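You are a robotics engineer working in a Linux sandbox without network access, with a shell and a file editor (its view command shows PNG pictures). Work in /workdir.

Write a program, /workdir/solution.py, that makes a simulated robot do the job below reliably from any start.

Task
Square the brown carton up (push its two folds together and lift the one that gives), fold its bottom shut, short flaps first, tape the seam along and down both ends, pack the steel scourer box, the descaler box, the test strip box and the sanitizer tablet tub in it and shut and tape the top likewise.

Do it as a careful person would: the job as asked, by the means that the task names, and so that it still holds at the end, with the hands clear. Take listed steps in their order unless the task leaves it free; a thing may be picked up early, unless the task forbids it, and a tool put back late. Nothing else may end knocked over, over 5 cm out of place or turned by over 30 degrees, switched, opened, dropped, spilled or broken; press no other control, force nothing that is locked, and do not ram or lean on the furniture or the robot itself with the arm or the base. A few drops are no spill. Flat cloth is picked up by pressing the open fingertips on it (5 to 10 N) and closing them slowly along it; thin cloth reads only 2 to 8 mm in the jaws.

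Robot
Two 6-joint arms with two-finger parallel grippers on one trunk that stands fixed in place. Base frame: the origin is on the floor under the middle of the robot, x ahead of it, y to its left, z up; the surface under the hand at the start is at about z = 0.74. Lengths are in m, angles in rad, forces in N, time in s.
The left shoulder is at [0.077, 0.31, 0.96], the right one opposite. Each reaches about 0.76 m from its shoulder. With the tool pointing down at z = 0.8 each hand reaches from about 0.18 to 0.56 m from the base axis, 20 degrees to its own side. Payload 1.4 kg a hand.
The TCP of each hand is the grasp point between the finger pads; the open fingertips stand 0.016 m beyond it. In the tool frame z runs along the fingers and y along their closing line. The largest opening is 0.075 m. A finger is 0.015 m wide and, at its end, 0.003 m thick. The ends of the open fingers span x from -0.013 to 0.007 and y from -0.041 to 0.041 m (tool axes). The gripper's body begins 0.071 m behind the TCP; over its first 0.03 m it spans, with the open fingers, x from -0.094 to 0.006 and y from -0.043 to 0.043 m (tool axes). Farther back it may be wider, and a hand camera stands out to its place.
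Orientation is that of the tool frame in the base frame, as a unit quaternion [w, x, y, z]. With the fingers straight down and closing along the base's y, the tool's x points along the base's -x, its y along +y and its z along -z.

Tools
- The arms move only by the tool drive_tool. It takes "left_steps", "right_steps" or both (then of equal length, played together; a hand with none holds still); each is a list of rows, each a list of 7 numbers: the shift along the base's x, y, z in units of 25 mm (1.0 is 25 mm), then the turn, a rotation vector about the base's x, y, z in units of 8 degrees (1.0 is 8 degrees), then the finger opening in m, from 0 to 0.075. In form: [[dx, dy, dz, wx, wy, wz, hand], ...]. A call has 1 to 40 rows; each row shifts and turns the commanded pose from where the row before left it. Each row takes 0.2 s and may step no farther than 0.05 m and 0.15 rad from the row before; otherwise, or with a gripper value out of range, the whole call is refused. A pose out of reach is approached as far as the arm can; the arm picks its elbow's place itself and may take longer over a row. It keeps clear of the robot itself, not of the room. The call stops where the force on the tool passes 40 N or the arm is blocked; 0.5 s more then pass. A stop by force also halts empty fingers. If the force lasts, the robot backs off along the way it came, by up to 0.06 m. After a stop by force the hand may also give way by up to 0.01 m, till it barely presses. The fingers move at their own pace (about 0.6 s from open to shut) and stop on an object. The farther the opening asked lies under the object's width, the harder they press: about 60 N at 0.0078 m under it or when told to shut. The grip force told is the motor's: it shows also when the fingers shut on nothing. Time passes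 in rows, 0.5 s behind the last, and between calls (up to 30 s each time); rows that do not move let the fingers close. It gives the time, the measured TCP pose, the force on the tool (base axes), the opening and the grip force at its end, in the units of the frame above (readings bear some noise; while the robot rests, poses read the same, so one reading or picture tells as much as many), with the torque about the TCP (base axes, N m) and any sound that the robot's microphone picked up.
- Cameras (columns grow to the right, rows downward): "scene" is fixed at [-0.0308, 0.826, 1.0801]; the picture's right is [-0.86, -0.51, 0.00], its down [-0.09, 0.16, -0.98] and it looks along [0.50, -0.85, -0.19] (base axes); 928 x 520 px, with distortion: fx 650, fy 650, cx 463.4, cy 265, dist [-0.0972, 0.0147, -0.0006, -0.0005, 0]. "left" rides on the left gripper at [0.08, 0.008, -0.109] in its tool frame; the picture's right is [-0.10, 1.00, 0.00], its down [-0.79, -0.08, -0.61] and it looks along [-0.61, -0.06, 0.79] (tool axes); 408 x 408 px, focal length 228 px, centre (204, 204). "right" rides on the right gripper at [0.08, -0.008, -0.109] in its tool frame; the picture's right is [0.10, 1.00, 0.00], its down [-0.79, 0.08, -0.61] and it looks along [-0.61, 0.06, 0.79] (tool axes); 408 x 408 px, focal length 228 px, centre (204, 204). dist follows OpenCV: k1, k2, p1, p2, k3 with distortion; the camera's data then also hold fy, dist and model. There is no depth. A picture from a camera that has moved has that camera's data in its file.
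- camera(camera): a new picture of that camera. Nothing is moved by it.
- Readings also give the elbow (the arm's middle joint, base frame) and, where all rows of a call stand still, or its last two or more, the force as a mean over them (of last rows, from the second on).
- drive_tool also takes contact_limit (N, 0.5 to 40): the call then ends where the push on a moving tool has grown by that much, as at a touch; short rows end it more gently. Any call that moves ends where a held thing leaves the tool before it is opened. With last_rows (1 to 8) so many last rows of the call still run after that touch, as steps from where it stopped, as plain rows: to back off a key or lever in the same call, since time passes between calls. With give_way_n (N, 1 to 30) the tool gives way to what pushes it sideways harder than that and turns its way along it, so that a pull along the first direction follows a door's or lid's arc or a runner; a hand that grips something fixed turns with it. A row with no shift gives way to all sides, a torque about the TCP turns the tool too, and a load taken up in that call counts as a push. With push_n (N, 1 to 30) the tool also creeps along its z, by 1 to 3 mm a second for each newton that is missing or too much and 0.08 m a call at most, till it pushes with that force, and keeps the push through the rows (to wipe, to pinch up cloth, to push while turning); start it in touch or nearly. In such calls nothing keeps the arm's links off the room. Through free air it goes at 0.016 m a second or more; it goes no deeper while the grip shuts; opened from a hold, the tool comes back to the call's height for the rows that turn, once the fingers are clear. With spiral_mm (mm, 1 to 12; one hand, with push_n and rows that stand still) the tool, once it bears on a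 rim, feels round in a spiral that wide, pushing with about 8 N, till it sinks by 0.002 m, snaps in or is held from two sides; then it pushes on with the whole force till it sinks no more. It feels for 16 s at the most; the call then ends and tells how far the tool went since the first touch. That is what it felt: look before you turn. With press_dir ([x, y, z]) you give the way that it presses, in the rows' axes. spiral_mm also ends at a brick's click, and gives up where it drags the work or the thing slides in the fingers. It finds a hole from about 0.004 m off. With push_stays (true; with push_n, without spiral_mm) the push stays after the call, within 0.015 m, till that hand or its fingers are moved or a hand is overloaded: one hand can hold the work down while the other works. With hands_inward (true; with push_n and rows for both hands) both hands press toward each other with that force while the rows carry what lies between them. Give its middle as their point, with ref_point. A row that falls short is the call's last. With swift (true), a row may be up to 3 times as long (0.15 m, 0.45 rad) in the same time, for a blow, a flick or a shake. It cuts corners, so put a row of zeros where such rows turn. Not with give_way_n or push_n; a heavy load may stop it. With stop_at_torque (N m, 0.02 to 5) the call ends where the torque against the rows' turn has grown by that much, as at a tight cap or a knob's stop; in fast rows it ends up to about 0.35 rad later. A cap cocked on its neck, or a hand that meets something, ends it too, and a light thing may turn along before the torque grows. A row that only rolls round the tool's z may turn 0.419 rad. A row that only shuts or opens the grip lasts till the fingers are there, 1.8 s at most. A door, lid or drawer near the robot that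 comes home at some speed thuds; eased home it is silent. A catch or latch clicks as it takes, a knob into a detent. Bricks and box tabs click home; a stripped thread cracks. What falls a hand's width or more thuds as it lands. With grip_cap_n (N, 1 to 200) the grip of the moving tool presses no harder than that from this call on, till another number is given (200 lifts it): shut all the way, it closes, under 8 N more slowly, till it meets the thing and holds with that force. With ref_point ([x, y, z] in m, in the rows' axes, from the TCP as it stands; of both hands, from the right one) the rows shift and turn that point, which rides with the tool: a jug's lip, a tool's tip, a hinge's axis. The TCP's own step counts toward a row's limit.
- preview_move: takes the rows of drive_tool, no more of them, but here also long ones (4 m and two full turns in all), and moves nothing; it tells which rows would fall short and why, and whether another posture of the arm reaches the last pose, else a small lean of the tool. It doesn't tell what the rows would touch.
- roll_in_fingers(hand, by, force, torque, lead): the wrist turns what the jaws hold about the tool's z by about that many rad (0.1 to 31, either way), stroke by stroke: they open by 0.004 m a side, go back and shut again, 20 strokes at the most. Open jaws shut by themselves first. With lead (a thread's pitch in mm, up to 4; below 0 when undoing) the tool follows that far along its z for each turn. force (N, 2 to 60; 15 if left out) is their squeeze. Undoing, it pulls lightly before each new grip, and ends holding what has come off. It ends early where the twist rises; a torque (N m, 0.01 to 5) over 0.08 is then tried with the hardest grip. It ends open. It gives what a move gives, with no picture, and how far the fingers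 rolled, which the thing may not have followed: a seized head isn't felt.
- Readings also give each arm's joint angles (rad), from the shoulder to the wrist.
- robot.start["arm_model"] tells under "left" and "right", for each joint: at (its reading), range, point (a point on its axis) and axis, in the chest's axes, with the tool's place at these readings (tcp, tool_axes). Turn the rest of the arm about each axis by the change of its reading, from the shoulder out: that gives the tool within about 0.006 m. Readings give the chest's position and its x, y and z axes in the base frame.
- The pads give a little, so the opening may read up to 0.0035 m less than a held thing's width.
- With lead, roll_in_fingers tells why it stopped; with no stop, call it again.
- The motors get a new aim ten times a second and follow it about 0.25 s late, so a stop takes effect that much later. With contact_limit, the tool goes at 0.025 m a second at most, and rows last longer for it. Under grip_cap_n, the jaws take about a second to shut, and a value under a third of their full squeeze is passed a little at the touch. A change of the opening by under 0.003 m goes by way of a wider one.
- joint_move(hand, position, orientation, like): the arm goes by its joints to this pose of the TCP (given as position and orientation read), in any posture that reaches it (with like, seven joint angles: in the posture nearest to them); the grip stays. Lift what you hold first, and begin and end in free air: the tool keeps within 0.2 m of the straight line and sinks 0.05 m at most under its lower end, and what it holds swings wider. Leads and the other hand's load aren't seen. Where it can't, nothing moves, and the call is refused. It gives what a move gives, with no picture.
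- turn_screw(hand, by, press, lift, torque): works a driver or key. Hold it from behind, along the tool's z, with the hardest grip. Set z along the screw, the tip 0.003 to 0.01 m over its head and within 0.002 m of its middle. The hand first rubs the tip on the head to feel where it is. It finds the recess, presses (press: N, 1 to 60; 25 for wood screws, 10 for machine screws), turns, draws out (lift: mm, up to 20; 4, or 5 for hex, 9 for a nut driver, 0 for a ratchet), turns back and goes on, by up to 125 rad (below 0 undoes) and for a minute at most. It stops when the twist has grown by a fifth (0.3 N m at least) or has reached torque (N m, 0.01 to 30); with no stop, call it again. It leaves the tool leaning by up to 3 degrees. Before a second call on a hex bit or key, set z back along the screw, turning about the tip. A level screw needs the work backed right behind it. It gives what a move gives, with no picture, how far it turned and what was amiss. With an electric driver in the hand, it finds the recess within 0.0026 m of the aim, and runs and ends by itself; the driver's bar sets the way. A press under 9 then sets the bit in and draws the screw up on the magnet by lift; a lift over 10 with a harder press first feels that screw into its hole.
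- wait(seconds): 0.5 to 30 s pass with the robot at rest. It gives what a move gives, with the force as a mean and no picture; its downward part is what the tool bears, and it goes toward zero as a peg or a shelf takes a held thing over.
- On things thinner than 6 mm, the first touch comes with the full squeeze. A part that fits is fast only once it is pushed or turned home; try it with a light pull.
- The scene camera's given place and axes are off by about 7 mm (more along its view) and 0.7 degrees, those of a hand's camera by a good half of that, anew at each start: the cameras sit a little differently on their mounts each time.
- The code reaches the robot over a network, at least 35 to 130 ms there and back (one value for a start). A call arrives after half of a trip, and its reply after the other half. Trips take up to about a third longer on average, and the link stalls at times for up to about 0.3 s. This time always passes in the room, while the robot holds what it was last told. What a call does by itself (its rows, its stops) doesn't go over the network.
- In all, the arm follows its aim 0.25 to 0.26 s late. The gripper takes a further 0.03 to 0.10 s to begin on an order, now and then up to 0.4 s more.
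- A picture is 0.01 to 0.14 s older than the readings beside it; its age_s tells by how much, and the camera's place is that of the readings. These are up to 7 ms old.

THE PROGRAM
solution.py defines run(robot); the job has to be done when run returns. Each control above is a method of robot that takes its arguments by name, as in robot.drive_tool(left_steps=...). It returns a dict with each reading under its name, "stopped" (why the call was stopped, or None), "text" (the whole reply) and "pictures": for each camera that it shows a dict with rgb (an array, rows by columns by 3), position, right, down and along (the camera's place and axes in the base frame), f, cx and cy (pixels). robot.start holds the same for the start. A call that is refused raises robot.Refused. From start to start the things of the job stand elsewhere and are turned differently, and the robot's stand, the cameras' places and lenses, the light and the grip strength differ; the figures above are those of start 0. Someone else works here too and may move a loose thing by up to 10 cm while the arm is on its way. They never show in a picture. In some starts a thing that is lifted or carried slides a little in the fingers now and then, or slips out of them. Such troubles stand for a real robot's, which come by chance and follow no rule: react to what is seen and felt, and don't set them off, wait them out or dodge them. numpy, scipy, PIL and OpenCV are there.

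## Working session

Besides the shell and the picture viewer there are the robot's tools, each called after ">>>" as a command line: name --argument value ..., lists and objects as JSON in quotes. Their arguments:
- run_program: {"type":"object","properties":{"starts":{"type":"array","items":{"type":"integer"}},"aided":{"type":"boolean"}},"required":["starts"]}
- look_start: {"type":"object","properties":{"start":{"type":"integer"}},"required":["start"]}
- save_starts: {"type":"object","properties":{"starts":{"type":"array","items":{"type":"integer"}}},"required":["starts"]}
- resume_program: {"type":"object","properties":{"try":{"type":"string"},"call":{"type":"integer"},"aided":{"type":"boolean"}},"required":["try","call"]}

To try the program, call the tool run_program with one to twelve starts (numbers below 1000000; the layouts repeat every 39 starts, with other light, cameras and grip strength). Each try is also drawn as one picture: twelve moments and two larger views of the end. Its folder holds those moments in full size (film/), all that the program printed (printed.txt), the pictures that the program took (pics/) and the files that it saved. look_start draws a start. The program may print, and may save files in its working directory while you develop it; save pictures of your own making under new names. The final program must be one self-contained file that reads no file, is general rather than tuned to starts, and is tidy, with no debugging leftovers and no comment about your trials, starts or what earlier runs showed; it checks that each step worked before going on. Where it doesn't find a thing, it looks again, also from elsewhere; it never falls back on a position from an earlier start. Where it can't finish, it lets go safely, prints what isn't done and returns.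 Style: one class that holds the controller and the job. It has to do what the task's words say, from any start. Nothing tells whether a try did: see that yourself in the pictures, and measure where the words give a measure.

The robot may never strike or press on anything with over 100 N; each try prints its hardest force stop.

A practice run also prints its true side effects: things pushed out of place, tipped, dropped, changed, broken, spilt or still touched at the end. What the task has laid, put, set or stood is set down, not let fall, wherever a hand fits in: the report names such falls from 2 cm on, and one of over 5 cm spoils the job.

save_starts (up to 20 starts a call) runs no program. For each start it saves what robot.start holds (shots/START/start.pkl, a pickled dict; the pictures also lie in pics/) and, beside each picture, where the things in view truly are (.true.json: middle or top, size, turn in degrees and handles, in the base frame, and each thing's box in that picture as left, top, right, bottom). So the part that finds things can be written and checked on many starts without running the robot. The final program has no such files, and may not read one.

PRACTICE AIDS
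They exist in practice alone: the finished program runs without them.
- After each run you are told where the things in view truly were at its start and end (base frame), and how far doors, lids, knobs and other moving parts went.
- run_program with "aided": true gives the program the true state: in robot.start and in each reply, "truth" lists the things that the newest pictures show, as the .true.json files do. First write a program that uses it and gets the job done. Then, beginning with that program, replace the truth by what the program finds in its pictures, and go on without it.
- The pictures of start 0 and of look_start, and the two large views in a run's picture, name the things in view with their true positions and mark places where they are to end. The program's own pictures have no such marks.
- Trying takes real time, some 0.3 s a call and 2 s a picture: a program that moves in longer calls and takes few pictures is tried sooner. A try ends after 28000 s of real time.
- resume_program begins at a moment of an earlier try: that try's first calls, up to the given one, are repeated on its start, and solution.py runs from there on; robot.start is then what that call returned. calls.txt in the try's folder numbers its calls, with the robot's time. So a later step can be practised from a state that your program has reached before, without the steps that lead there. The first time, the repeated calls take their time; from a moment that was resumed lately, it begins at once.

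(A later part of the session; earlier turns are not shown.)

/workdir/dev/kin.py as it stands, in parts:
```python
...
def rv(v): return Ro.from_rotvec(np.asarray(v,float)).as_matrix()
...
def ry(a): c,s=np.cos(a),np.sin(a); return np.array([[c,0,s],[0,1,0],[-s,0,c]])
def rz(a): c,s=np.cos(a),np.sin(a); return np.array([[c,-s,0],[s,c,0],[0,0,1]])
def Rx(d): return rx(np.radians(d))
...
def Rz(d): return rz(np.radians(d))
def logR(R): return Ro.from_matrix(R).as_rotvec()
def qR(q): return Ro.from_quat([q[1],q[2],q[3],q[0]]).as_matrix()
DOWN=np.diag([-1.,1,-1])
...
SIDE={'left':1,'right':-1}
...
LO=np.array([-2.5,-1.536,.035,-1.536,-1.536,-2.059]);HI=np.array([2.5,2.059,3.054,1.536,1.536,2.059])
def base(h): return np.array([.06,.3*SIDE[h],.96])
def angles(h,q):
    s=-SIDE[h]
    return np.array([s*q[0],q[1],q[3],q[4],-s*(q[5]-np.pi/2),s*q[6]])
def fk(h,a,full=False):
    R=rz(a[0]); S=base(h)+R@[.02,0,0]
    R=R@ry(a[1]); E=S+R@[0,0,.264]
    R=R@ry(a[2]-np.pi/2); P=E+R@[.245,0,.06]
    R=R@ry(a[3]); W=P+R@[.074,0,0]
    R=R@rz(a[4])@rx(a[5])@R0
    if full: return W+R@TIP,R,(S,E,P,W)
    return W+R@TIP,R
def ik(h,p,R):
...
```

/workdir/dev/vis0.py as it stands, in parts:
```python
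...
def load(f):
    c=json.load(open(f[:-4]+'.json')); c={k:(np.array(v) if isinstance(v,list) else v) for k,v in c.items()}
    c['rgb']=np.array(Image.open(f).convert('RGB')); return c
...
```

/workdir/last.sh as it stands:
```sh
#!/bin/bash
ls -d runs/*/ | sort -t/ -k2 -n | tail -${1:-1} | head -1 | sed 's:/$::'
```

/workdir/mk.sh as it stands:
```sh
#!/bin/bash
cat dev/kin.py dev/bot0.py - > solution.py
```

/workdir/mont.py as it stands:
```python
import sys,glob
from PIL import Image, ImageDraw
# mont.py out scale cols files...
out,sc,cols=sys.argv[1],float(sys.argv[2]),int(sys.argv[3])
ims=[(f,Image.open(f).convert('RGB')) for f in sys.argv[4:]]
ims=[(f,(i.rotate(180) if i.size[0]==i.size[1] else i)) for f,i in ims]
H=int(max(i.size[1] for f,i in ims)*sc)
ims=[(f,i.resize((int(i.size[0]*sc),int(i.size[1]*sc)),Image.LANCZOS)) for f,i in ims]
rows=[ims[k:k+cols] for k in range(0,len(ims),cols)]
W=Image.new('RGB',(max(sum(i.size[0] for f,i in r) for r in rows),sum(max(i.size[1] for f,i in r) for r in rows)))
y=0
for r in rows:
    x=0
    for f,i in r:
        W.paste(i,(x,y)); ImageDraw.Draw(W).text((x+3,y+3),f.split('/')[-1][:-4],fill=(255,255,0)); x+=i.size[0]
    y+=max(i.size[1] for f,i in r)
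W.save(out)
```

>>> run_program --starts '[8]' --aided true

```text
start 8: the program ran to its end; ended at 12 s after 19 calls; force stops 0; side effects: carton is still touched; carton left is still touched; carton back is still touched; picture: runs/008_start8/film.png
truly, at the start (base frame, m): brown carton middle [0.39, -0.165, 0.742], turned -90.0 degrees; steel scourer box middle [0.263, 0.018, 0.762], turned 106.0 degrees; brown carton inside top [0.34, -0.165, 0.828], turned -90.0 degrees; descaler box middle [0.454, 0.034, 0.758], turned -130.0 degrees; test strip box middle [0.321, 0.119, 0.753], turned -21.0 degrees; sanitizer tablet tub middle [0.557, 0.027, 0.762], turned -147.0 degrees; brown carton front bottom flap middle [0.291, -0.165, 0.742], turned to 0.0 degrees (shut 90.0, open 0.0); brown carton left bottom flap middle [0.295, -0.13, 0.749], turned to 0.0 degrees (shut 90.0, open 0.0); brown carton back bottom flap middle [0.291, -0.335, 0.752], turned to 0.0 degrees (shut 90.0, open 0.0); brown carton left wall middle [0.39, -0.13, 0.749], turned to 2.0 degrees (shut 90.0, open 0.0); brown carton back wall middle [0.39, -0.335, 0.752], turned to 178.0 degrees (shut 90.0, open 0.0); brown carton front top flap middle [0.489, -0.165, 0.742], turned to 0.0 degrees (shut 90.0, open 0.0); brown carton left top flap middle [0.485, -0.13, 0.749], turned to 0.0 degrees (shut 90.0, open 0.0); brown carton back top flap middle [0.489, -0.335, 0.752], turned to 0.0 degrees (shut 90.0, open 0.0); blue tea towel middle [0.382, 0.302, 0.764], its own corners [[0.32, 0.398, 0.742], [0.338, 0.267, 0.741], [0.362, 0.2, 0.742], [0.518, 0.381, 0.742]], 27% lying open; red tape gun middle [0.399, -0.54, 0.769], turned 0.0 degrees
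truly, at the end (base frame, m): steel scourer box middle [0.263, 0.018, 0.762], turned 106.0 degrees; brown carton inside top [0.342, -0.155, 0.829], turned -90.0 degrees; descaler box middle [0.454, 0.034, 0.758], turned -130.0 degrees; test strip box middle [0.321, 0.119, 0.753], turned -21.0 degrees; sanitizer tablet tub middle [0.557, 0.027, 0.762], turned -147.0 degrees; brown carton left wall middle [0.392, -0.12, 0.749], turned to 2.0 degrees (shut 90.0, open 0.0); red tape gun middle [0.399, -0.54, 0.769], turned 0.0 degrees; brown carton left bottom flap middle [0.297, -0.12, 0.749], turned to 0.0 degrees (shut 90.0, open 0.0); brown carton back wall middle [0.392, -0.325, 0.752], turned to 178.0 degrees (shut 90.0, open 0.0); brown carton back bottom flap middle [0.293, -0.325, 0.752], turned to 0.0 degrees (shut 90.0, open 0.0); brown carton front bottom flap middle [0.293, -0.155, 0.742], turned to 0.0 degrees (shut 90.0, open 0.0); brown carton left top flap middle [0.487, -0.12, 0.749], turned to 0.0 degrees (shut 90.0, open 0.0); brown carton front top flap middle [0.491, -0.155, 0.742], turned to 0.0 degrees (shut 90.0, open 0.0); brown carton back top flap middle [0.491, -0.325, 0.752], turned to 0.0 degrees (shut 90.0, open 0.0); blue tea towel middle [0.382, 0.302, 0.764], its own corners [[0.32, 0.398, 0.742], [0.338, 0.267, 0.741], [0.362, 0.2, 0.742], [0.518, 0.381, 0.742]], 27% lying open
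truly, parts that move: brown carton front bottom flap turns from 90 (shut) to 0 (open) degrees: 0 at the start, 0 to 0 on the way, 0 at the end; brown carton left bottom flap turns from 90 (shut) to 0 (open) degrees: 0 at the start, 0 to 0 on the way, 0 at the end; brown carton back bottom flap turns from 90 (shut) to 0 (open) degrees: 0 at the start, 0 to 0 on the way, 0 at the end; brown carton left wall turns from 90 (shut) to 0 (open) degrees: 2 at the start, 2 to 2 on the way, 2 at the end; brown carton back wall turns from 90 (shut) to 0 (open) degrees: 178 at the start, 178 to 178 on the way, 178 at the end; brown carton front top flap turns from 90 (shut) to 0 (open) degrees: 0 at the start, 0 to 0 on the way, 0 at the end; brown carton left top flap turns from 90 (shut) to 0 (open) degrees: 0 at the start, 0 to 0 on the way, 0 at the end; brown carton back top flap turns from 90 (shut) to 0 (open) degrees: 0 at the start, 0 to 0 on the way, 0 at the end
 l t 3.2 cmd [ 0.36 -0.02  0.9 ] err [-8.4  1.7  4.2] [-0.1  0.5 -1.8] F [-2.0, 1.6, 0.1] w 0.0 
      dq [  4.  16.  -3. -12.   0. -55.] eq [-0.4 -1.4  1.3  0.3 -0.4  1.5]
 r t 3.2 cmd [ 0.33 -0.48  0.86] err [-6.2  6.3  0.6] [0.5 0.5 1.5] F [-3.4, 2.2, 0.6] w 0.0 
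      dq [-53.  11.  18. -28.  -1.  36.] eq [ 0.3 -1.   1.5  0.3 -0.  -1.2]
 l t 4.7 cmd [ 0.36  -0.025  0.78 ] err [-2.  -1.   8.1] [ 0.1  0.6 -0.7] F [0.1, 0.1, 1.8] w 0.0 
      dq [ -0.  10.  10. -20.   0.  -1.] eq [-0.1 -0.5 -1.1  2.  -0.3  0.5]
 r t 4.7 cmd [ 0.34  -0.475  0.78 ] err [-1.  -0.9  6. ] [0.2 0.  0.2] F [-0.4, -1.0, 1.5] w 0.0 
      dq [  1.  10.   4. -15.   0.   2.] eq [-0.2 -0.8 -0.3  1.2  0.1 -0.5]
 l t 6.4 cmd [ 0.36  -0.025  0.74 ] err [ 2.2 -4.2 15.3] [-0.8 -0.3 -0.5] F [0.4, 1.0, 6.2] w 0.0 
      dq [ 0.  4.  2. -6. -0. -0.] eq [-0.1 -1.6 -1.   1.8 -0.4  0.4]
 r t 6.4 cmd [ 0.34  -0.475  0.74 ] err [ 2.3 -3.5 12.8] [-0.3 -0.5  0.2] F [-1.1, -0.1, 5.8] w 0.0 
      dq [ 0.  5.  1. -7.  0.  0.] eq [-0.2 -1.9 -0.8  1.9  0.1 -0.3]
 l t 8.3 cmd [ 0.36  -0.04   0.745] err [ 0.8  8.6 10.2] [ 0.7  0.1 -0.1] F [-4.0, 5.6, 4.2] w 0.0 
      dq [-1.  1. -2.  3.  1. -1.] eq [ 0.8 -1.9  0.6  1.8  0.4  0.8]
 r t 8.3 cmd [ 0.34  -0.45   0.745] err [  3.3 -25.6   8.8] [-3.9 -0.6 -0.6] F [0.0, -7.1, 7.6] w 0.0 
      dq [ 2. -2.  3. -3. -3.  2.] eq [-1.8 -0.9 -1.9  0.2 -2.8 -1.3]
     bc left wall [0.39, -0.13, 0.749] now=2.0 axis=[-1.0, 0.0, 0.0]
     bc back wall [0.39, -0.335, 0.752] now=178.0 axis=[-1.0, 0.0, 0.0]
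 r t 10.0 cmd [ 0.34  -0.43   0.748] err [  7.7 -31.    6.7] [-5.9 -1.2 -0.8] F [0.6, -5.5, 2.5] w 0.0 
      dq [ 3. -2.  3. -3. -1.  3.] eq [-1.7 -0.9 -1.8 -1.5 -4.3 -1. ]
     bc left wall [0.392, -0.121, 0.749] now=2.0 axis=[-1.0, 0.0, 0.0]
     bc back wall [0.392, -0.326, 0.752] now=178.0 axis=[-1.0, 0.0, 0.0]
 r t 11.7 cmd [ 0.34 -0.41  0.75] err [  8.5 -45.4   5.5] [-8.4 -1.5 -1.6] F [-0.2, -10.6, 7.2] w 0.0 
      dq [ 2. -2.  3. -2. -2.  3.] eq [-2.8 -0.8 -2.  -2.9 -6.5 -1.5]
     bc left wall [0.392, -0.12, 0.749] now=2.0 axis=[-1.0, 0.0, 0.0]
     bc back wall [0.392, -0.325, 0.752] now=178.0 axis=[-1.0, 0.0, 0.0]
```

```bash
cd /workdir; d=$(./last.sh); head -c 1500 $d/printed.txt; python3 mont.py tmp/a.png .7 6 $(ls $d/pics/*left.png | tail -n +2) $(ls $d/pics/*right.png | tail -n +2)
```

```text
 l t 3.2 cmd [ 0.36 -0.02  0.9 ] err [-8.4  1.7  4.2] [-0.1  0.5 -1.8] F [-2.0, 1.6, 0.1] w 0.0 
      dq [  4.  16.  -3. -12.   0. -55.] eq [-0.4 -1.4  1.3  0.3 -0.4  1.5]
 r t 3.2 cmd [ 0.33 -0.48  0.86] err [-6.2  6.3  0.6] [0.5 0.5 1.5] F [-3.4, 2.2, 0.6] w 0.0 
      dq [-53.  11.  18. -28.  -1.  36.] eq [ 0.3 -1.   1.5  0.3 -0.  -1.2]
 l t 4.7 cmd [ 0.36  -0.025  0.78 ] err [-2.  -1.   8.1] [ 0.1  0.6 -0.7] F [0.1, 0.1, 1.8] w 0.0 
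      dq [ -0.  10.  10. -20.   0.  -1.] eq [-0.1 -0.5 -1.1  2.  -0.3  0.5]
 r t 4.7 cmd [ 0.34  -0.475  0.78 ] err [-1.  -0.9  6. ] [0.2 0.  0.2] F [-0.4, -1.0, 1.5] w 0.0 
      dq [  1.  10.   4. -15.   0.   2.] eq [-0.2 -0.8 -0.3  1.2  0.1 -0.5]
 l t 6.4 cmd [ 0.36  -0.025  0.74 ] err [ 2.2 -4.2 15.3] [-0.8 -0.3 -0.5] F [0.4, 1.0, 6.2] w 0.0 
      dq [ 0.  4.  2. -6. -0. -0.] eq [-0.1 -1.6 -1.   1.8 -0.4  0.4]
 r t 6.4 cmd [ 0.34  -0.475  0.74 ] err [ 2.3 -3.5 12.8] [-0.3 -0.5  0.2] F [-1.1, -0.1, 5.8] w 0.0 
      dq [ 0.  5.  1. -7.  0.  0.] eq [-0.2 -1.9 -0.8  1.9  0.1 -0.3]
 l t 8.3 cmd [ 0.36  -0.04   0.745] err [ 0.8  8.6 10.2] [ 0.7  0.1 -0.1] F [-4.0, 5.6, 4.2] w 0.0 
      dq [-1.  1. -2.  3.  1. -1.] eq [ 0.8 -1.9  0.6  1.8  0.4  0.8]
 r t 8.3 cmd [ 0.34  -0.45   0.745] err [  3.3 -25.6   8.8] [-3.9 -0.6 -0.6] F [0.0, -7.1, 7.6] w 0.0 
      dq [ 2. -2.  3. -3. -3.  2.] eq [-1.8 -0.9 -1.9  0.2 -2.8 -1.3]
     bc left wall [0.39, -0.13, 0.749] now=2.0 axis=[-1.0, 0.0, 0.0]
     bc back wall [0.39, -0.335, 0.752] now=178.0 axis=[
```

View /workdir/tmp/a.png

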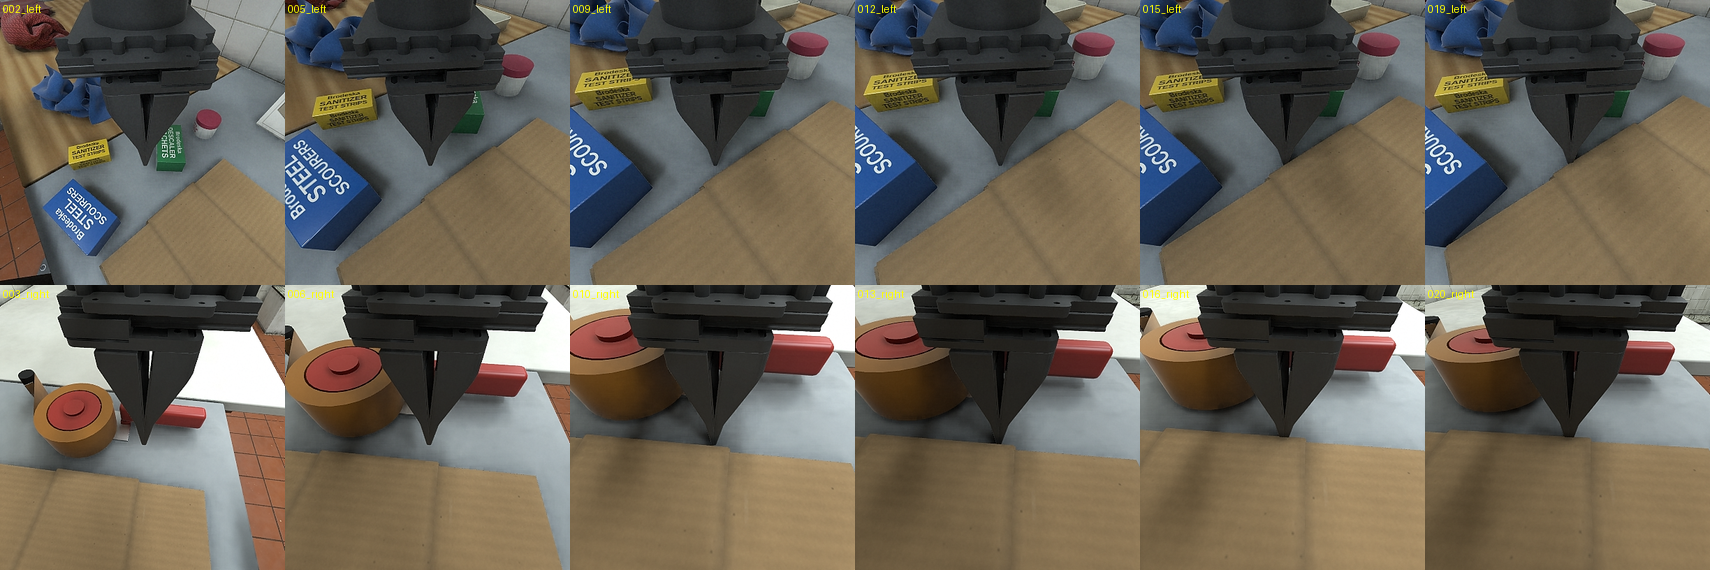

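```bash
cd /workdir
cat >> dev/kin.py <<'E'
def jac(h,a):
    p,R,(S,E,P,W)=fk(h,a,True)
    z=np.array([0,0,1.]); y=rz(a[0])[:,1]; n=rz(a[0])@ry(a[1]+a[2]+a[3]-np.pi/2)[:,2]
    return np.array([[*np.cross(u,p-o),*u] for u,o in zip((z,y,y,y,n,R[:,2]),(base(h),S,E,P,W,W))]).T
E
python3 - <<'E'
import sys; sys.path.insert(0,'dev')
from kin import *
L=pickle.load(open('runs/008_start8/log.pkl','rb'))
RR=Rz(-90)@DOWN
for o,c in zip([L[1],L[3],L[5],L[7],L[9],L[11]],[[.33,-.48,.86],[.34,-.475,.78],[.34,-.475,.74],[.34,-.45,.745],[.34,-.43,.748],[.34,-.41,.75]]):
    s=o['state']; a=angles('right',s['right_joint angles']); e=a-ik('right',c,RR)
    tau=jac('right',a).T@np.r_[s['right_wrist_force'],s['right_ft_torque']]
    print(np.round(tau,2),np.round(e,3),np.round(tau/e,0))
E
```

```text
[ 0.02  0.27  1.31  1.03 -0.05 -0.18] [ 0.005 -0.018  0.026  0.006 -0.    -0.021] [  4. -15.  51. 173. 268.   8.]
[-0.29 -0.48 -0.34  0.   -0.09 -0.08] [-0.004 -0.014 -0.006  0.02   0.002 -0.008] [ 68.  35.  57.   0. -53.  10.]
[-0.21 -1.58 -0.49  0.4   0.03 -0.06] [-0.004 -0.033 -0.013  0.034  0.002 -0.006] [51. 48. 37. 12. 19.  9.]
[-1.97 -3.18 -2.95 -0.85 -0.7  -0.03] [-0.031 -0.016 -0.033  0.003 -0.049 -0.023] [  63.  197.   89. -310.   14.    2.]
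[-1.47 -1.38 -1.82 -0.73 -0.62  0.01] [-0.029 -0.016 -0.031 -0.027 -0.075 -0.017] [51. 86. 59. 27.  8. -0.]
[-3.03 -3.24 -3.49 -1.26 -1.32 -0.05] [-0.049 -0.014 -0.034 -0.05  -0.113 -0.026] [ 62. 227. 102.  25.  12.   2.]
```

```bash
cd /workdir; cat > dev/bot1.py <<'E'
KP=np.array([80,80,80,10,10,10.])
FR=np.radians([.3,.9,.9,1.4,.3,1.0])
class Bot:
    def __init__(s,robot):
        s.r=robot; s.o=robot.start; s.log=[]; s.jl=False; s.hist=[]
        s.w={h:min(.075,s.o[h+'_width']) for h in SIDE}
        s.cmd={h:s.pose(h) for h in SIDE}
        s.des={h:s.pose(h) for h in SIDE}
        s.fo={h:np.zeros(6) for h in SIDE}; s.bias={h:np.zeros(6) for h in SIDE}; s.F={h:np.zeros(3) for h in SIDE}
    def pose(s,h): return np.array(s.o[h+'_position']),qR(s.o[h+'_orientation'])
    def q(s,h): return angles(h,s.o[h+'_joint angles'])
    def state(s): return dict(w=s.w,cmd=s.cmd,des=s.des,fo=s.fo,bias=s.bias,F=s.F)
    def mark(s,name,**kw):
        print('MARK',name); pickle.dump(dict(s.state(),**kw),open(f'mark_{name}.pkl','wb'))
    def restore(s,blob):
        s.__dict__.update(pickle.loads(blob))
    def go(s,v=.03,tag='',n=1,fix=0,**kw):
        """left/right: (p,R,w,F) or a list of them"""
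        T={}
        for h in SIDE:
            if h in kw:
                t=kw.pop(h); t=t if isinstance(t,list) else [t]
                cur=[*s.des[h],s.w[h],s.F[h]]; T[h]=[cur]
                for x in t:
                    x=list(x)+[None]*3
                    cur=[c if y is None else np.array(y,float) for c,y in zip(cur,x)]; T[h].append(cur)
        m=max(len(t) for t in T.values())
        for t in T.values(): t+=[t[-1]]*(m-len(t))
        P={h:[] for h in T}
        for k in range(1,m):
            c=n
            for t in T.values():
                c=max(c,int(np.ceil(np.linalg.norm(t[k][0]-t[k-1][0])/v+np.linalg.norm(t[k][3]-t[k-1][3])/2.5)),int(np.ceil(np.linalg.norm(logR(t[k][1]@t[k-1][1].T))/min(.1,v*5))))
            for h,t in T.items():
                a,b=t[k-1],t[k]; w=logR(b[1]@a[1].T)
                for f in np.arange(1,c+1)/c: P[h].append((a[0]+f*(b[0]-a[0]),rv(w*f)@a[1],float(b[2]),a[3]+f*(b[3]-a[3])))
        rows={}
        for h in T:
            last=ik(h,*s.des[h]); rows[h]=[]
            for p,R,w,F in P[h]:
                a=ik(h,p,R)
                if a is None or (a<LO).any() or (a>HI).any(): s.save(); raise RuntimeError(f'unreachable {h} {p} {a}')
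                s.fo[h]=np.clip(s.fo[h]+2*(a-last),-FR,FR); last=a
                qc=np.clip(a+s.fo[h]+s.bias[h]+jac(h,a)[:3].T@F/KP,LO+.01,HI-.01)
                pc,Rc=fk(h,qc); p0,R_=s.cmd[h]
                d=pc-p0; t=logR(Rc@R_.T); f=min(1,.049/max(1e-9,np.linalg.norm(d)),.148/max(1e-9,np.linalg.norm(t)))
                rows[h].append([*map(float,d*f/.025),*map(float,np.degrees(t*f)/8),w]); s.cmd[h]=(p0+d*f,rv(t*f)@R_)
            s.des[h]=(p,R); s.w[h]=w; s.F[h]=F
        N=len(rows[h])
        for k in range(0,N,40):
            s.o=s.r.drive_tool(**{h+'_steps':rows[h][k:k+40] for h in T},**kw)
            extra=[l for l in s.o['text'].split('\n') if not l.startswith(('left_','right_','t:','chest','left joints','right joints'))]
            if extra: print('  >>',extra)
            if s.o['stopped']:
                for h in T: s.cmd[h]=s.des[h]=s.pose(h)
                break
        for h in T:
            p,R=s.pose(h); a=ik(h,*s.des[h]); qc=ik(h,*s.cmd[h])
            s.hist.append((h,a,qc,s.q(h),s.fo[h].copy(),s.o[h+'_wrist_force'],s.o[h+'_ft_torque']))
            if not fix and tag!='-': print(tag,h[0],s.o['t'],np.round(s.des[h][0],3),'e',np.round((p-s.des[h][0])*1e3).astype(int),np.round(np.degrees(logR(R@s.des[h][1].T)),1),'F',s.o[h+'_wrist_force'],'w',s.o[h+'_width'],s.o['stopped'] or '')
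        if fix:
            for h in T: s.bias[h]+=ik(h,*s.des[h])-s.q(h)
            s.go(tag=tag,n=2,fix=fix-1,**{h:(None,) for h in T})
        return s.o
    def snap(s,*cams):
        for c in cams:
            o=s.r.camera(camera=c); o['state']={k:v for k,v in s.o.items() if k not in('pictures','truth')}; o['fo']=dict(s.fo); s.log.append(o)
        return o
    def things(s,n=3):
        return {t['name'].replace('brown carton','bc'):t for o in s.log[-n:] if o['state']['t']==s.o['t'] for t in o.get('truth',[])}
    def truth(s,*keys):
        print('    ',*[f"{n}{t.get('centre')}"+''.join(f' {k}={t[k]}' for k in('now','yaw','tilt') if k in t)+';' for n,t in sorted(s.things().items()) if any(k in n or k=='bc$'==n+'$' for k in keys)])
    def save(s): pickle.dump(s.log,open('log.pkl','wb')); pickle.dump(s.hist,open('hist.pkl','wb'))
E
sed -i 's/bot0/bot1/' mk.sh; ./mk.sh <<'E'
def run(robot):
    b=Bot(robot)
    RL=Rz(60)@DOWN; RR=Rz(-90)@DOWN
    b.go(right=([.33,-.48,.86],RR,0),left=([.36,-.02,.90],RL,0))
    b.go(right=([.34,-.475,.78],RR,0),left=([.36,-.025,.78],RL,0))
    b.go(right=([.34,-.475,.752],RR,0),left=([.36,-.025,.752],RL,0),v=.01)
    b.go(right=([.34,-.455,.752],RR,0),left=([.36,-.035,.752],RL,0),v=.005)
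    for F in (5,10,15,20):
        b.go(right=(None,None,0,[0,F,0]),left=(None,None,0,[0,-F,0])); b.snap('left','right'); b.truth('left wall')
    b.go(right=([.34,-.445,.765],)); b.snap('left','right'); b.truth('left wall')
    b.go(right=([.34,-.43,.78],)); b.snap('left','right','scene'); b.truth('left wall')
    b.save()
E
```

```text
(no output)
```

>>> run_program --starts '[8]' --aided true

```text
start 8: the program ran to its end; ended at 15 s after 23 calls; force stops 0; side effects: carton is still touched; carton right is still touched; carton left is still touched; picture: runs/009_start8/film.png
truly, at the start (base frame, m): brown carton middle [0.39, -0.165, 0.742], turned -90.0 degrees; steel scourer box middle [0.263, 0.018, 0.762], turned 106.0 degrees; brown carton inside top [0.34, -0.165, 0.828], turned -90.0 degrees; descaler box middle [0.454, 0.034, 0.758], turned -130.0 degrees; test strip box middle [0.321, 0.119, 0.753], turned -21.0 degrees; sanitizer tablet tub middle [0.557, 0.027, 0.762], turned -147.0 degrees; brown carton front bottom flap middle [0.291, -0.165, 0.742], turned to 0.0 degrees (shut 90.0, open 0.0); brown carton left bottom flap middle [0.295, -0.13, 0.749], turned to 0.0 degrees (shut 90.0, open 0.0); brown carton back bottom flap middle [0.291, -0.335, 0.752], turned to 0.0 degrees (shut 90.0, open 0.0); brown carton left wall middle [0.39, -0.13, 0.749], turned to 2.0 degrees (shut 90.0, open 0.0); brown carton back wall middle [0.39, -0.335, 0.752], turned to 178.0 degrees (shut 90.0, open 0.0); brown carton front top flap middle [0.489, -0.165, 0.742], turned to 0.0 degrees (shut 90.0, open 0.0); brown carton left top flap middle [0.485, -0.13, 0.749], turned to 0.0 degrees (shut 90.0, open 0.0); brown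 carton back top flap middle [0.489, -0.335, 0.752], turned to 0.0 degrees (shut 90.0, open 0.0); blue tea towel middle [0.382, 0.302, 0.764], its own corners [[0.32, 0.398, 0.742], [0.338, 0.267, 0.741], [0.362, 0.2, 0.742], [0.518, 0.381, 0.742]], 27% lying open; red tape gun middle [0.399, -0.54, 0.769], turned 0.0 degrees
truly, at the end (base frame, m): steel scourer box middle [0.263, 0.018, 0.762], turned 106.0 degrees; brown carton inside top [0.345, -0.154, 0.837], turned -88.0 degrees; descaler box middle [0.454, 0.034, 0.758], turned -130.0 degrees; test strip box middle [0.321, 0.119, 0.753], turned -21.0 degrees; sanitizer tablet tub middle [0.557, 0.027, 0.762], turned -147.0 degrees; brown carton left wall middle [0.394, -0.123, 0.755], turned to 2.0 degrees (shut 90.0, open 0.0); red tape gun middle [0.399, -0.54, 0.769], turned 0.0 degrees; brown carton left bottom flap middle [0.299, -0.127, 0.755], turned to 0.0 degrees (shut 90.0, open 0.0); brown carton back wall middle [0.401, -0.328, 0.773], turned to 178.0 degrees (shut 90.0, open 0.0); brown carton back bottom flap middle [0.302, -0.331, 0.773], turned to 0.0 degrees (shut 90.0, open 0.0); brown carton front bottom flap middle [0.296, -0.162, 0.751], turned to 0.0 degrees (shut 90.0, open 0.0); brown carton left top flap middle [0.489, -0.12, 0.755], turned to 0.0 degrees (shut 90.0, open 0.0); brown carton front top flap middle [0.494, -0.155, 0.751], turned to -0.0 degrees (shut 90.0, open 0.0); brown carton back top flap middle [0.5, -0.324, 0.773], turned to 0.0 degrees (shut 90.0, open 0.0); blue tea towel middle [0.382, 0.302, 0.764], its own corners [[0.32, 0.398, 0.742], [0.338, 0.267, 0.741], [0.362, 0.2, 0.742], [0.518, 0.381, 0.742]], 27% lying open
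truly, parts that move: brown carton front bottom flap turns from 90 (shut) to 0 (open) degrees: 0 at the start, 0 to 0 on the way, 0 at the end; brown carton left bottom flap turns from 90 (shut) to 0 (open) degrees: 0 at the start, 0 to 0 on the way, 0 at the end; brown carton back bottom flap turns from 90 (shut) to 0 (open) degrees: 0 at the start, 0 to 0 on the way, 0 at the end; brown carton left wall turns from 90 (shut) to 0 (open) degrees: 2 at the start, 2 to 2 on the way, 2 at the end; brown carton back wall turns from 90 (shut) to 0 (open) degrees: 178 at the start, 178 to 178 on the way, 178 at the end; brown carton front top flap turns from 90 (shut) to 0 (open) degrees: 0 at the start, 0 to 0 on the way, -0 at the end; brown carton left top flap turns from 90 (shut) to 0 (open) degrees: 0 at the start, 0 to 0 on the way, 0 at the end; brown carton back top flap turns from 90 (shut) to 0 (open) degrees: 0 at the start, 0 to 0 on the way, 0 at the end
 l 3.8 [ 0.36 -0.02  0.9 ] e [ 1 -1  1] [-0.6 -0.5 -0.5] F [-3.9, 3.1, -0.7] w 0.0 
 r 3.8 [ 0.33 -0.48  0.86] e [ 2 -2 -1] [-0.5 -0.6  0.4] F [-3.4, 2.3, 0.6] w 0.0 
 l 5.4 [ 0.36  -0.025  0.78 ] e [-1  2 -2] [0.2 0.4 0.7] F [1.2, 1.3, 1.4] w 0.0 
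 r 5.4 [ 0.34  -0.475  0.78 ] e [ 0  1 -1] [ 0.1  0.1 -0.6] F [-0.1, 0.1, 1.8] w 0.0 
 l 6.5 [ 0.36  -0.025  0.752] e [0 1 3] [-0.2 -0.1  0.7] F [-0.2, 1.2, 4.2] w 0.0 
 r 6.5 [ 0.34  -0.475  0.752] e [1 0 1] [-0.1 -0.1 -0.6] F [-1.9, -0.7, 3.8] w 0.0 
 l 7.9 [ 0.36  -0.035  0.752] e [-1  3  4] [0.4 0.1 0.3] F [-4.0, 3.4, 2.0] w 0.0 
 r 7.9 [ 0.34  -0.455  0.752] e [  3 -15   3] [-2.8 -0.6 -0.8] F [1.1, -5.8, 2.3] w 0.0 
 l 9.2 [ 0.36  -0.035  0.752] e [ 0 -5  6] [-0.4 -0.1  0.3] F [-3.5, 7.6, 1.2] w 0.0 
 r 9.2 [ 0.34  -0.455  0.752] e [  2 -11   2] [-2.3 -0.7 -0.6] F [1.0, -6.9, 3.2] w 0.0 
     bc left wall[0.391, -0.128, 0.749] now=2.0;
 l 10.3 [ 0.36  -0.035  0.752] e [ 0 -6  6] [-0.6 -0.1  0.2] F [-2.2, 11.3, 2.5] w 0.0 
 r 10.3 [ 0.34  -0.455  0.752] e [ 1 -9  2] [-2.2 -0.4 -0.6] F [0.7, -13.4, 0.3] w 0.0 
     bc left wall[0.391, -0.128, 0.749] now=2.0;
 l 11.4 [ 0.36  -0.035  0.752] e [ 0 -8  7] [-0.9 -0.1  0.1] F [-5.3, 18.2, 1.5] w 0.0 
 r 11.4 [ 0.34  -0.455  0.752] e [-1 -7  1] [-1.9 -0.2 -0.6] F [1.2, -16.1, 0.2] w 0.0 
     bc left wall[0.391, -0.128, 0.749] now=2.0;
 l 12.5 [ 0.36  -0.035  0.752] e [ 0 -9  7] [-1.1 -0.1  0.2] F [-3.9, 23.1, 2.0] w 0.0 
 r 12.5 [ 0.34  -0.455  0.752] e [-2 -5  0] [-1.6  0.2 -0.5] F [0.6, -22.2, 1.1] w 0.0 
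     bc left wall[0.391, -0.128, 0.749] now=2.0;
 r 13.5 [ 0.34  -0.445  0.765] e [  1 -13  -1] [-2.3 -0.8 -1.3] F [-0.6, -23.1, -2.2] w 0.0 
     bc left wall[0.391, -0.126, 0.751] now=2.0;
 r 14.4 [ 0.34 -0.43  0.78] e [ 13 -25   4] [-4.3 -3.3 -1.4] F [1.2, -25.3, -0.1] w 0.0 
     bc left wall[0.394, -0.123, 0.755] now=2.0;
```

```bash
cd /workdir; d=$(./last.sh); python3 mont.py tmp/a.png .7 6 $(ls $d/pics/*left.png | tail -n +2) $(ls $d/pics/*right.png | tail -n +2)
```

```text
(no output)
```

View /workdir/tmp/a.png

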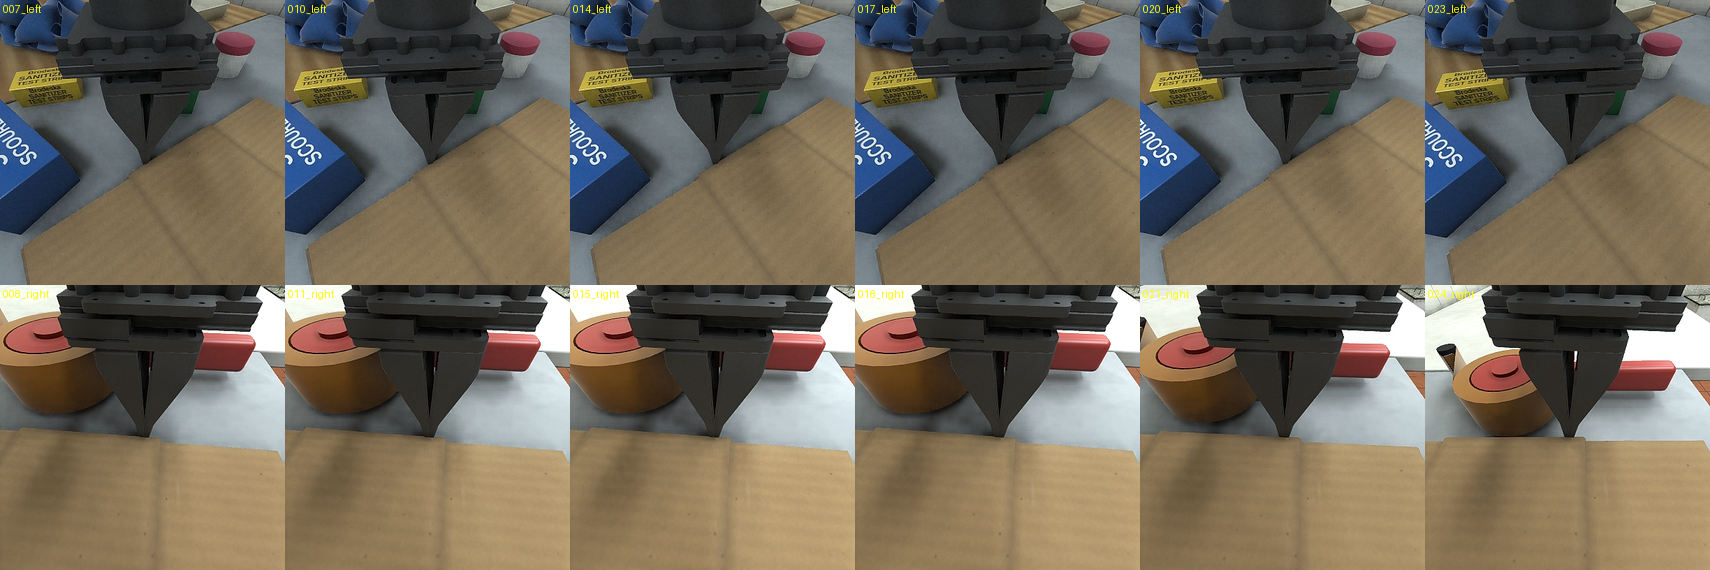

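```bash
cd /workdir; ./mk.sh <<'E'
def run(robot):
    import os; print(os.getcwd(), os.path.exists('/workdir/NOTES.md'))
    b=Bot(robot)
    RL=Rz(60)@DOWN; RR=Rz(-90)@DOWN
    b.go(right=([.33,-.48,.86],RR,0),left=([.36,-.02,.90],RL,0),tag='-')
    b.go(right=([.36,-.47,.78],RR,0),left=([.36,-.025,.78],RL,0),tag='-')
    b.go(right=([.36,-.47,.752],RR,0),left=([.36,-.025,.752],RL,0),v=.01,tag='-')
    b.go(right=([.36,-.46,.752],Rx(4)@RR,0),left=([.36,-.04,.752],RL,0),v=.005,tag='-')
    b.go(right=(None,None,0,[0,20,0]),left=(None,None,0,[0,-20,0]))
    b.go(right=([.36,-.46,.765],))
    for F in (25,29,33):
        b.go(right=(None,None,0,[0,F,0]),left=(None,None,0,[0,-F,0])); b.snap('right'); b.truth('wall')
    b.go(right=([.36,-.455,.78],)); b.snap('left','right','scene'); b.truth('wall')
    b.save()
E
```

```text
(no output)
```

>>> run_program --starts '[8]' --aided true

```text
start 8: the program ran to its end; ended at 15 s after 16 calls; force stops 0; side effects: none; picture: runs/010_start8/film.png
truly, at the start (base frame, m): brown carton middle [0.39, -0.165, 0.742], turned -90.0 degrees; steel scourer box middle [0.263, 0.018, 0.762], turned 106.0 degrees; brown carton inside top [0.34, -0.165, 0.828], turned -90.0 degrees; descaler box middle [0.454, 0.034, 0.758], turned -130.0 degrees; test strip box middle [0.321, 0.119, 0.753], turned -21.0 degrees; sanitizer tablet tub middle [0.557, 0.027, 0.762], turned -147.0 degrees; brown carton front bottom flap middle [0.291, -0.165, 0.742], turned to 0.0 degrees (shut 90.0, open 0.0); brown carton left bottom flap middle [0.295, -0.13, 0.749], turned to 0.0 degrees (shut 90.0, open 0.0); brown carton back bottom flap middle [0.291, -0.335, 0.752], turned to 0.0 degrees (shut 90.0, open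 0.0); brown carton left wall middle [0.39, -0.13, 0.749], turned to 2.0 degrees (shut 90.0, open 0.0); brown carton back wall middle [0.39, -0.335, 0.752], turned to 178.0 degrees (shut 90.0, open 0.0); brown carton front top flap middle [0.489, -0.165, 0.742], turned to 0.0 degrees (shut 90.0, open 0.0); brown carton left top flap middle [0.485, -0.13, 0.749], turned to 0.0 degrees (shut 90.0, open 0.0); brown carton back top flap middle [0.489, -0.335, 0.752], turned to 0.0 degrees (shut 90.0, open 0.0); blue tea towel middle [0.382, 0.302, 0.764], its own corners [[0.32, 0.398, 0.742], [0.338, 0.267, 0.741], [0.362, 0.2, 0.742], [0.518, 0.381, 0.742]], 27% lying open; red tape gun middle [0.399, -0.54, 0.769], turned 0.0 degrees
truly, at the end (base frame, m): steel scourer box middle [0.263, 0.018, 0.762], turned 106.0 degrees; brown carton inside top [0.344, -0.219, 0.828], turned -87.0 degrees; descaler box middle [0.454, 0.034, 0.758], turned -130.0 degrees; sanitizer tablet tub middle [0.557, 0.027, 0.762], turned -147.0 degrees; brown carton left wall middle [0.392, -0.181, 0.749], turned to 2.0 degrees (shut 90.0, open 0.0); brown carton left bottom flap middle [0.297, -0.187, 0.749], turned to 0.0 degrees (shut 90.0, open 0.0); brown carton back bottom flap middle [0.305, -0.392, 0.752], turned to -0.1 degrees (shut 90.0, open 0.0); brown carton front bottom flap middle [0.295, -0.222, 0.742], turned to 0.2 degrees (shut 90.0, open 0.0); brown carton back wall middle [0.404, -0.386, 0.752], turned to 178.0 degrees (shut 90.0, open 0.0); brown carton left top flap middle [0.486, -0.176, 0.749], turned to 0.0 degrees (shut 90.0, open 0.0); brown carton front top flap middle [0.492, -0.21, 0.742], turned to -0.0 degrees (shut 90.0, open 0.0); brown carton back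 top flap middle [0.503, -0.38, 0.752], turned to 0.0 degrees (shut 90.0, open 0.0); red tape gun middle [0.395, -0.556, 0.769], turned -19.0 degrees; carton leaflet middle [0.769, -0.245, 0.873], turned -90.0 degrees
truly, parts that move: brown carton front bottom flap turns from 90 (shut) to 0 (open) degrees: 0 at the start, 0 to 0.2 on the way, 0.2 at the end; brown carton left bottom flap turns from 90 (shut) to 0 (open) degrees: 0 at the start, 0 to 0 on the way, 0 at the end; brown carton back bottom flap turns from 90 (shut) to 0 (open) degrees: 0 at the start, -0.1 to 0 on the way, -0.1 at the end; brown carton left wall turns from 90 (shut) to 0 (open) degrees: 2 at the start, 2 to 2 on the way, 2 at the end; brown carton back wall turns from 90 (shut) to 0 (open) degrees: 178 at the start, 178 to 178 on the way, 178 at the end; brown carton front top flap turns from 90 (shut) to 0 (open) degrees: 0 at the start, 0 to 0 on the way, -0 at the end; brown carton left top flap turns from 90 (shut) to 0 (open) degrees: 0 at the start, 0 to 0 on the way, 0 at the end; brown carton back top flap turns from 90 (shut) to 0 (open) degrees: 0 at the start, 0 to 0 on the way, 0 at the end
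/workdir/runs/010_start8 True
 l 9.9 [ 0.36  -0.04   0.752] e [   7 -110   49] [-23.2  -4.9  -3.5] F [-1.4, 1.0, -1.7] w 0.0 
 r 9.9 [ 0.36  -0.46   0.752] e [-34  95  24] [22.4  8.7  0.2] F [-0.1, 1.0, 2.5] w 0.0 
 r 10.7 [ 0.36  -0.46   0.765] e [-36  98  22] [23.6  9.2 -0.1] F [1.3, -0.8, -1.8] w 0.0 
 l 11.6 [ 0.36  -0.04   0.752] e [   5 -135   67] [-29.6  -5.6  -5.4] F [0.2, 0.3, -2.3] w 0.0 
 r 11.6 [ 0.36  -0.46   0.765] e [-41 115  34] [28.2 11.3 -0.4] F [1.1, -1.0, -1.9] w 0.0 
     bc back wall[0.404, -0.386, 0.752] now=178.0; bc left wall[0.392, -0.181, 0.749] now=2.0;
 l 12.8 [ 0.36  -0.04   0.752] e [   2 -157   85] [-35.1  -6.1  -7.4] F [0.2, -0.4, -2.3] w 0.0 
 r 12.8 [ 0.36  -0.46   0.765] e [-48 132  46] [32.7 13.4 -1.4] F [1.2, -1.5, -1.4] w 0.0 
     bc back wall[0.404, -0.386, 0.752] now=178.0; bc left wall[0.392, -0.181, 0.749] now=2.0;
 l 13.8 [ 0.36  -0.04   0.752] e [  -3 -175  101] [-39.7  -6.9  -9.1] F [-0.2, 0.6, -3.0] w 0.0 
 r 13.8 [ 0.36  -0.46   0.765] e [-54 148  56] [36.8 15.4 -2.4] F [1.2, -2.4, -2.2] w 0.0 
     bc back wall[0.404, -0.386, 0.752] now=178.0; bc left wall[0.392, -0.181, 0.749] now=2.0;
 r 14.6 [ 0.36  -0.455  0.78 ] e [-54 148  55] [37.2 15.5 -1.7] F [1.2, -2.0, -0.5] w 0.0 
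     bc back wall[0.404, -0.386, 0.752] now=178.0; bc left wall[0.392, -0.181, 0.749] now=2.0;
```

```bash
cd /workdir; ./mk.sh <<'E'
def run(robot):
    b=Bot(robot)
    RL=Rz(60)@DOWN; RR=Rz(-90)@DOWN
    b.go(right=([.33,-.48,.86],RR,0),left=([.36,-.02,.90],RL,0),tag='-')
    b.go(right=([.345,-.475,.78],RR,0),left=([.36,-.025,.78],RL,0),tag='-')
    b.go(right=([.345,-.475,.752],RR,0),left=([.36,-.025,.752],RL,0),v=.01,tag='-')
    b.go(right=([.345,-.455,.752],Rx(10)@RR,0),left=([.36,-.035,.752],Rx(-6)@RL,0),v=.005)
    for F in (8,16,22,28,33):
        b.go(right=(None,None,0,[0,F,-3]),left=(None,None,0,[0,-F,-4])); b.snap('right'); b.truth('wall')
        if abs(b.pose('right')[0][1]+.455)>.03: break
    else:
      for z in (.762,.772,.785,.80):
        b.go(right=([.345,-.455,z],None,0,[0,F,0])); b.snap('right'); b.truth('wall')
    b.snap('left','scene')
    b.save()
E
```

```text
(no output)
```

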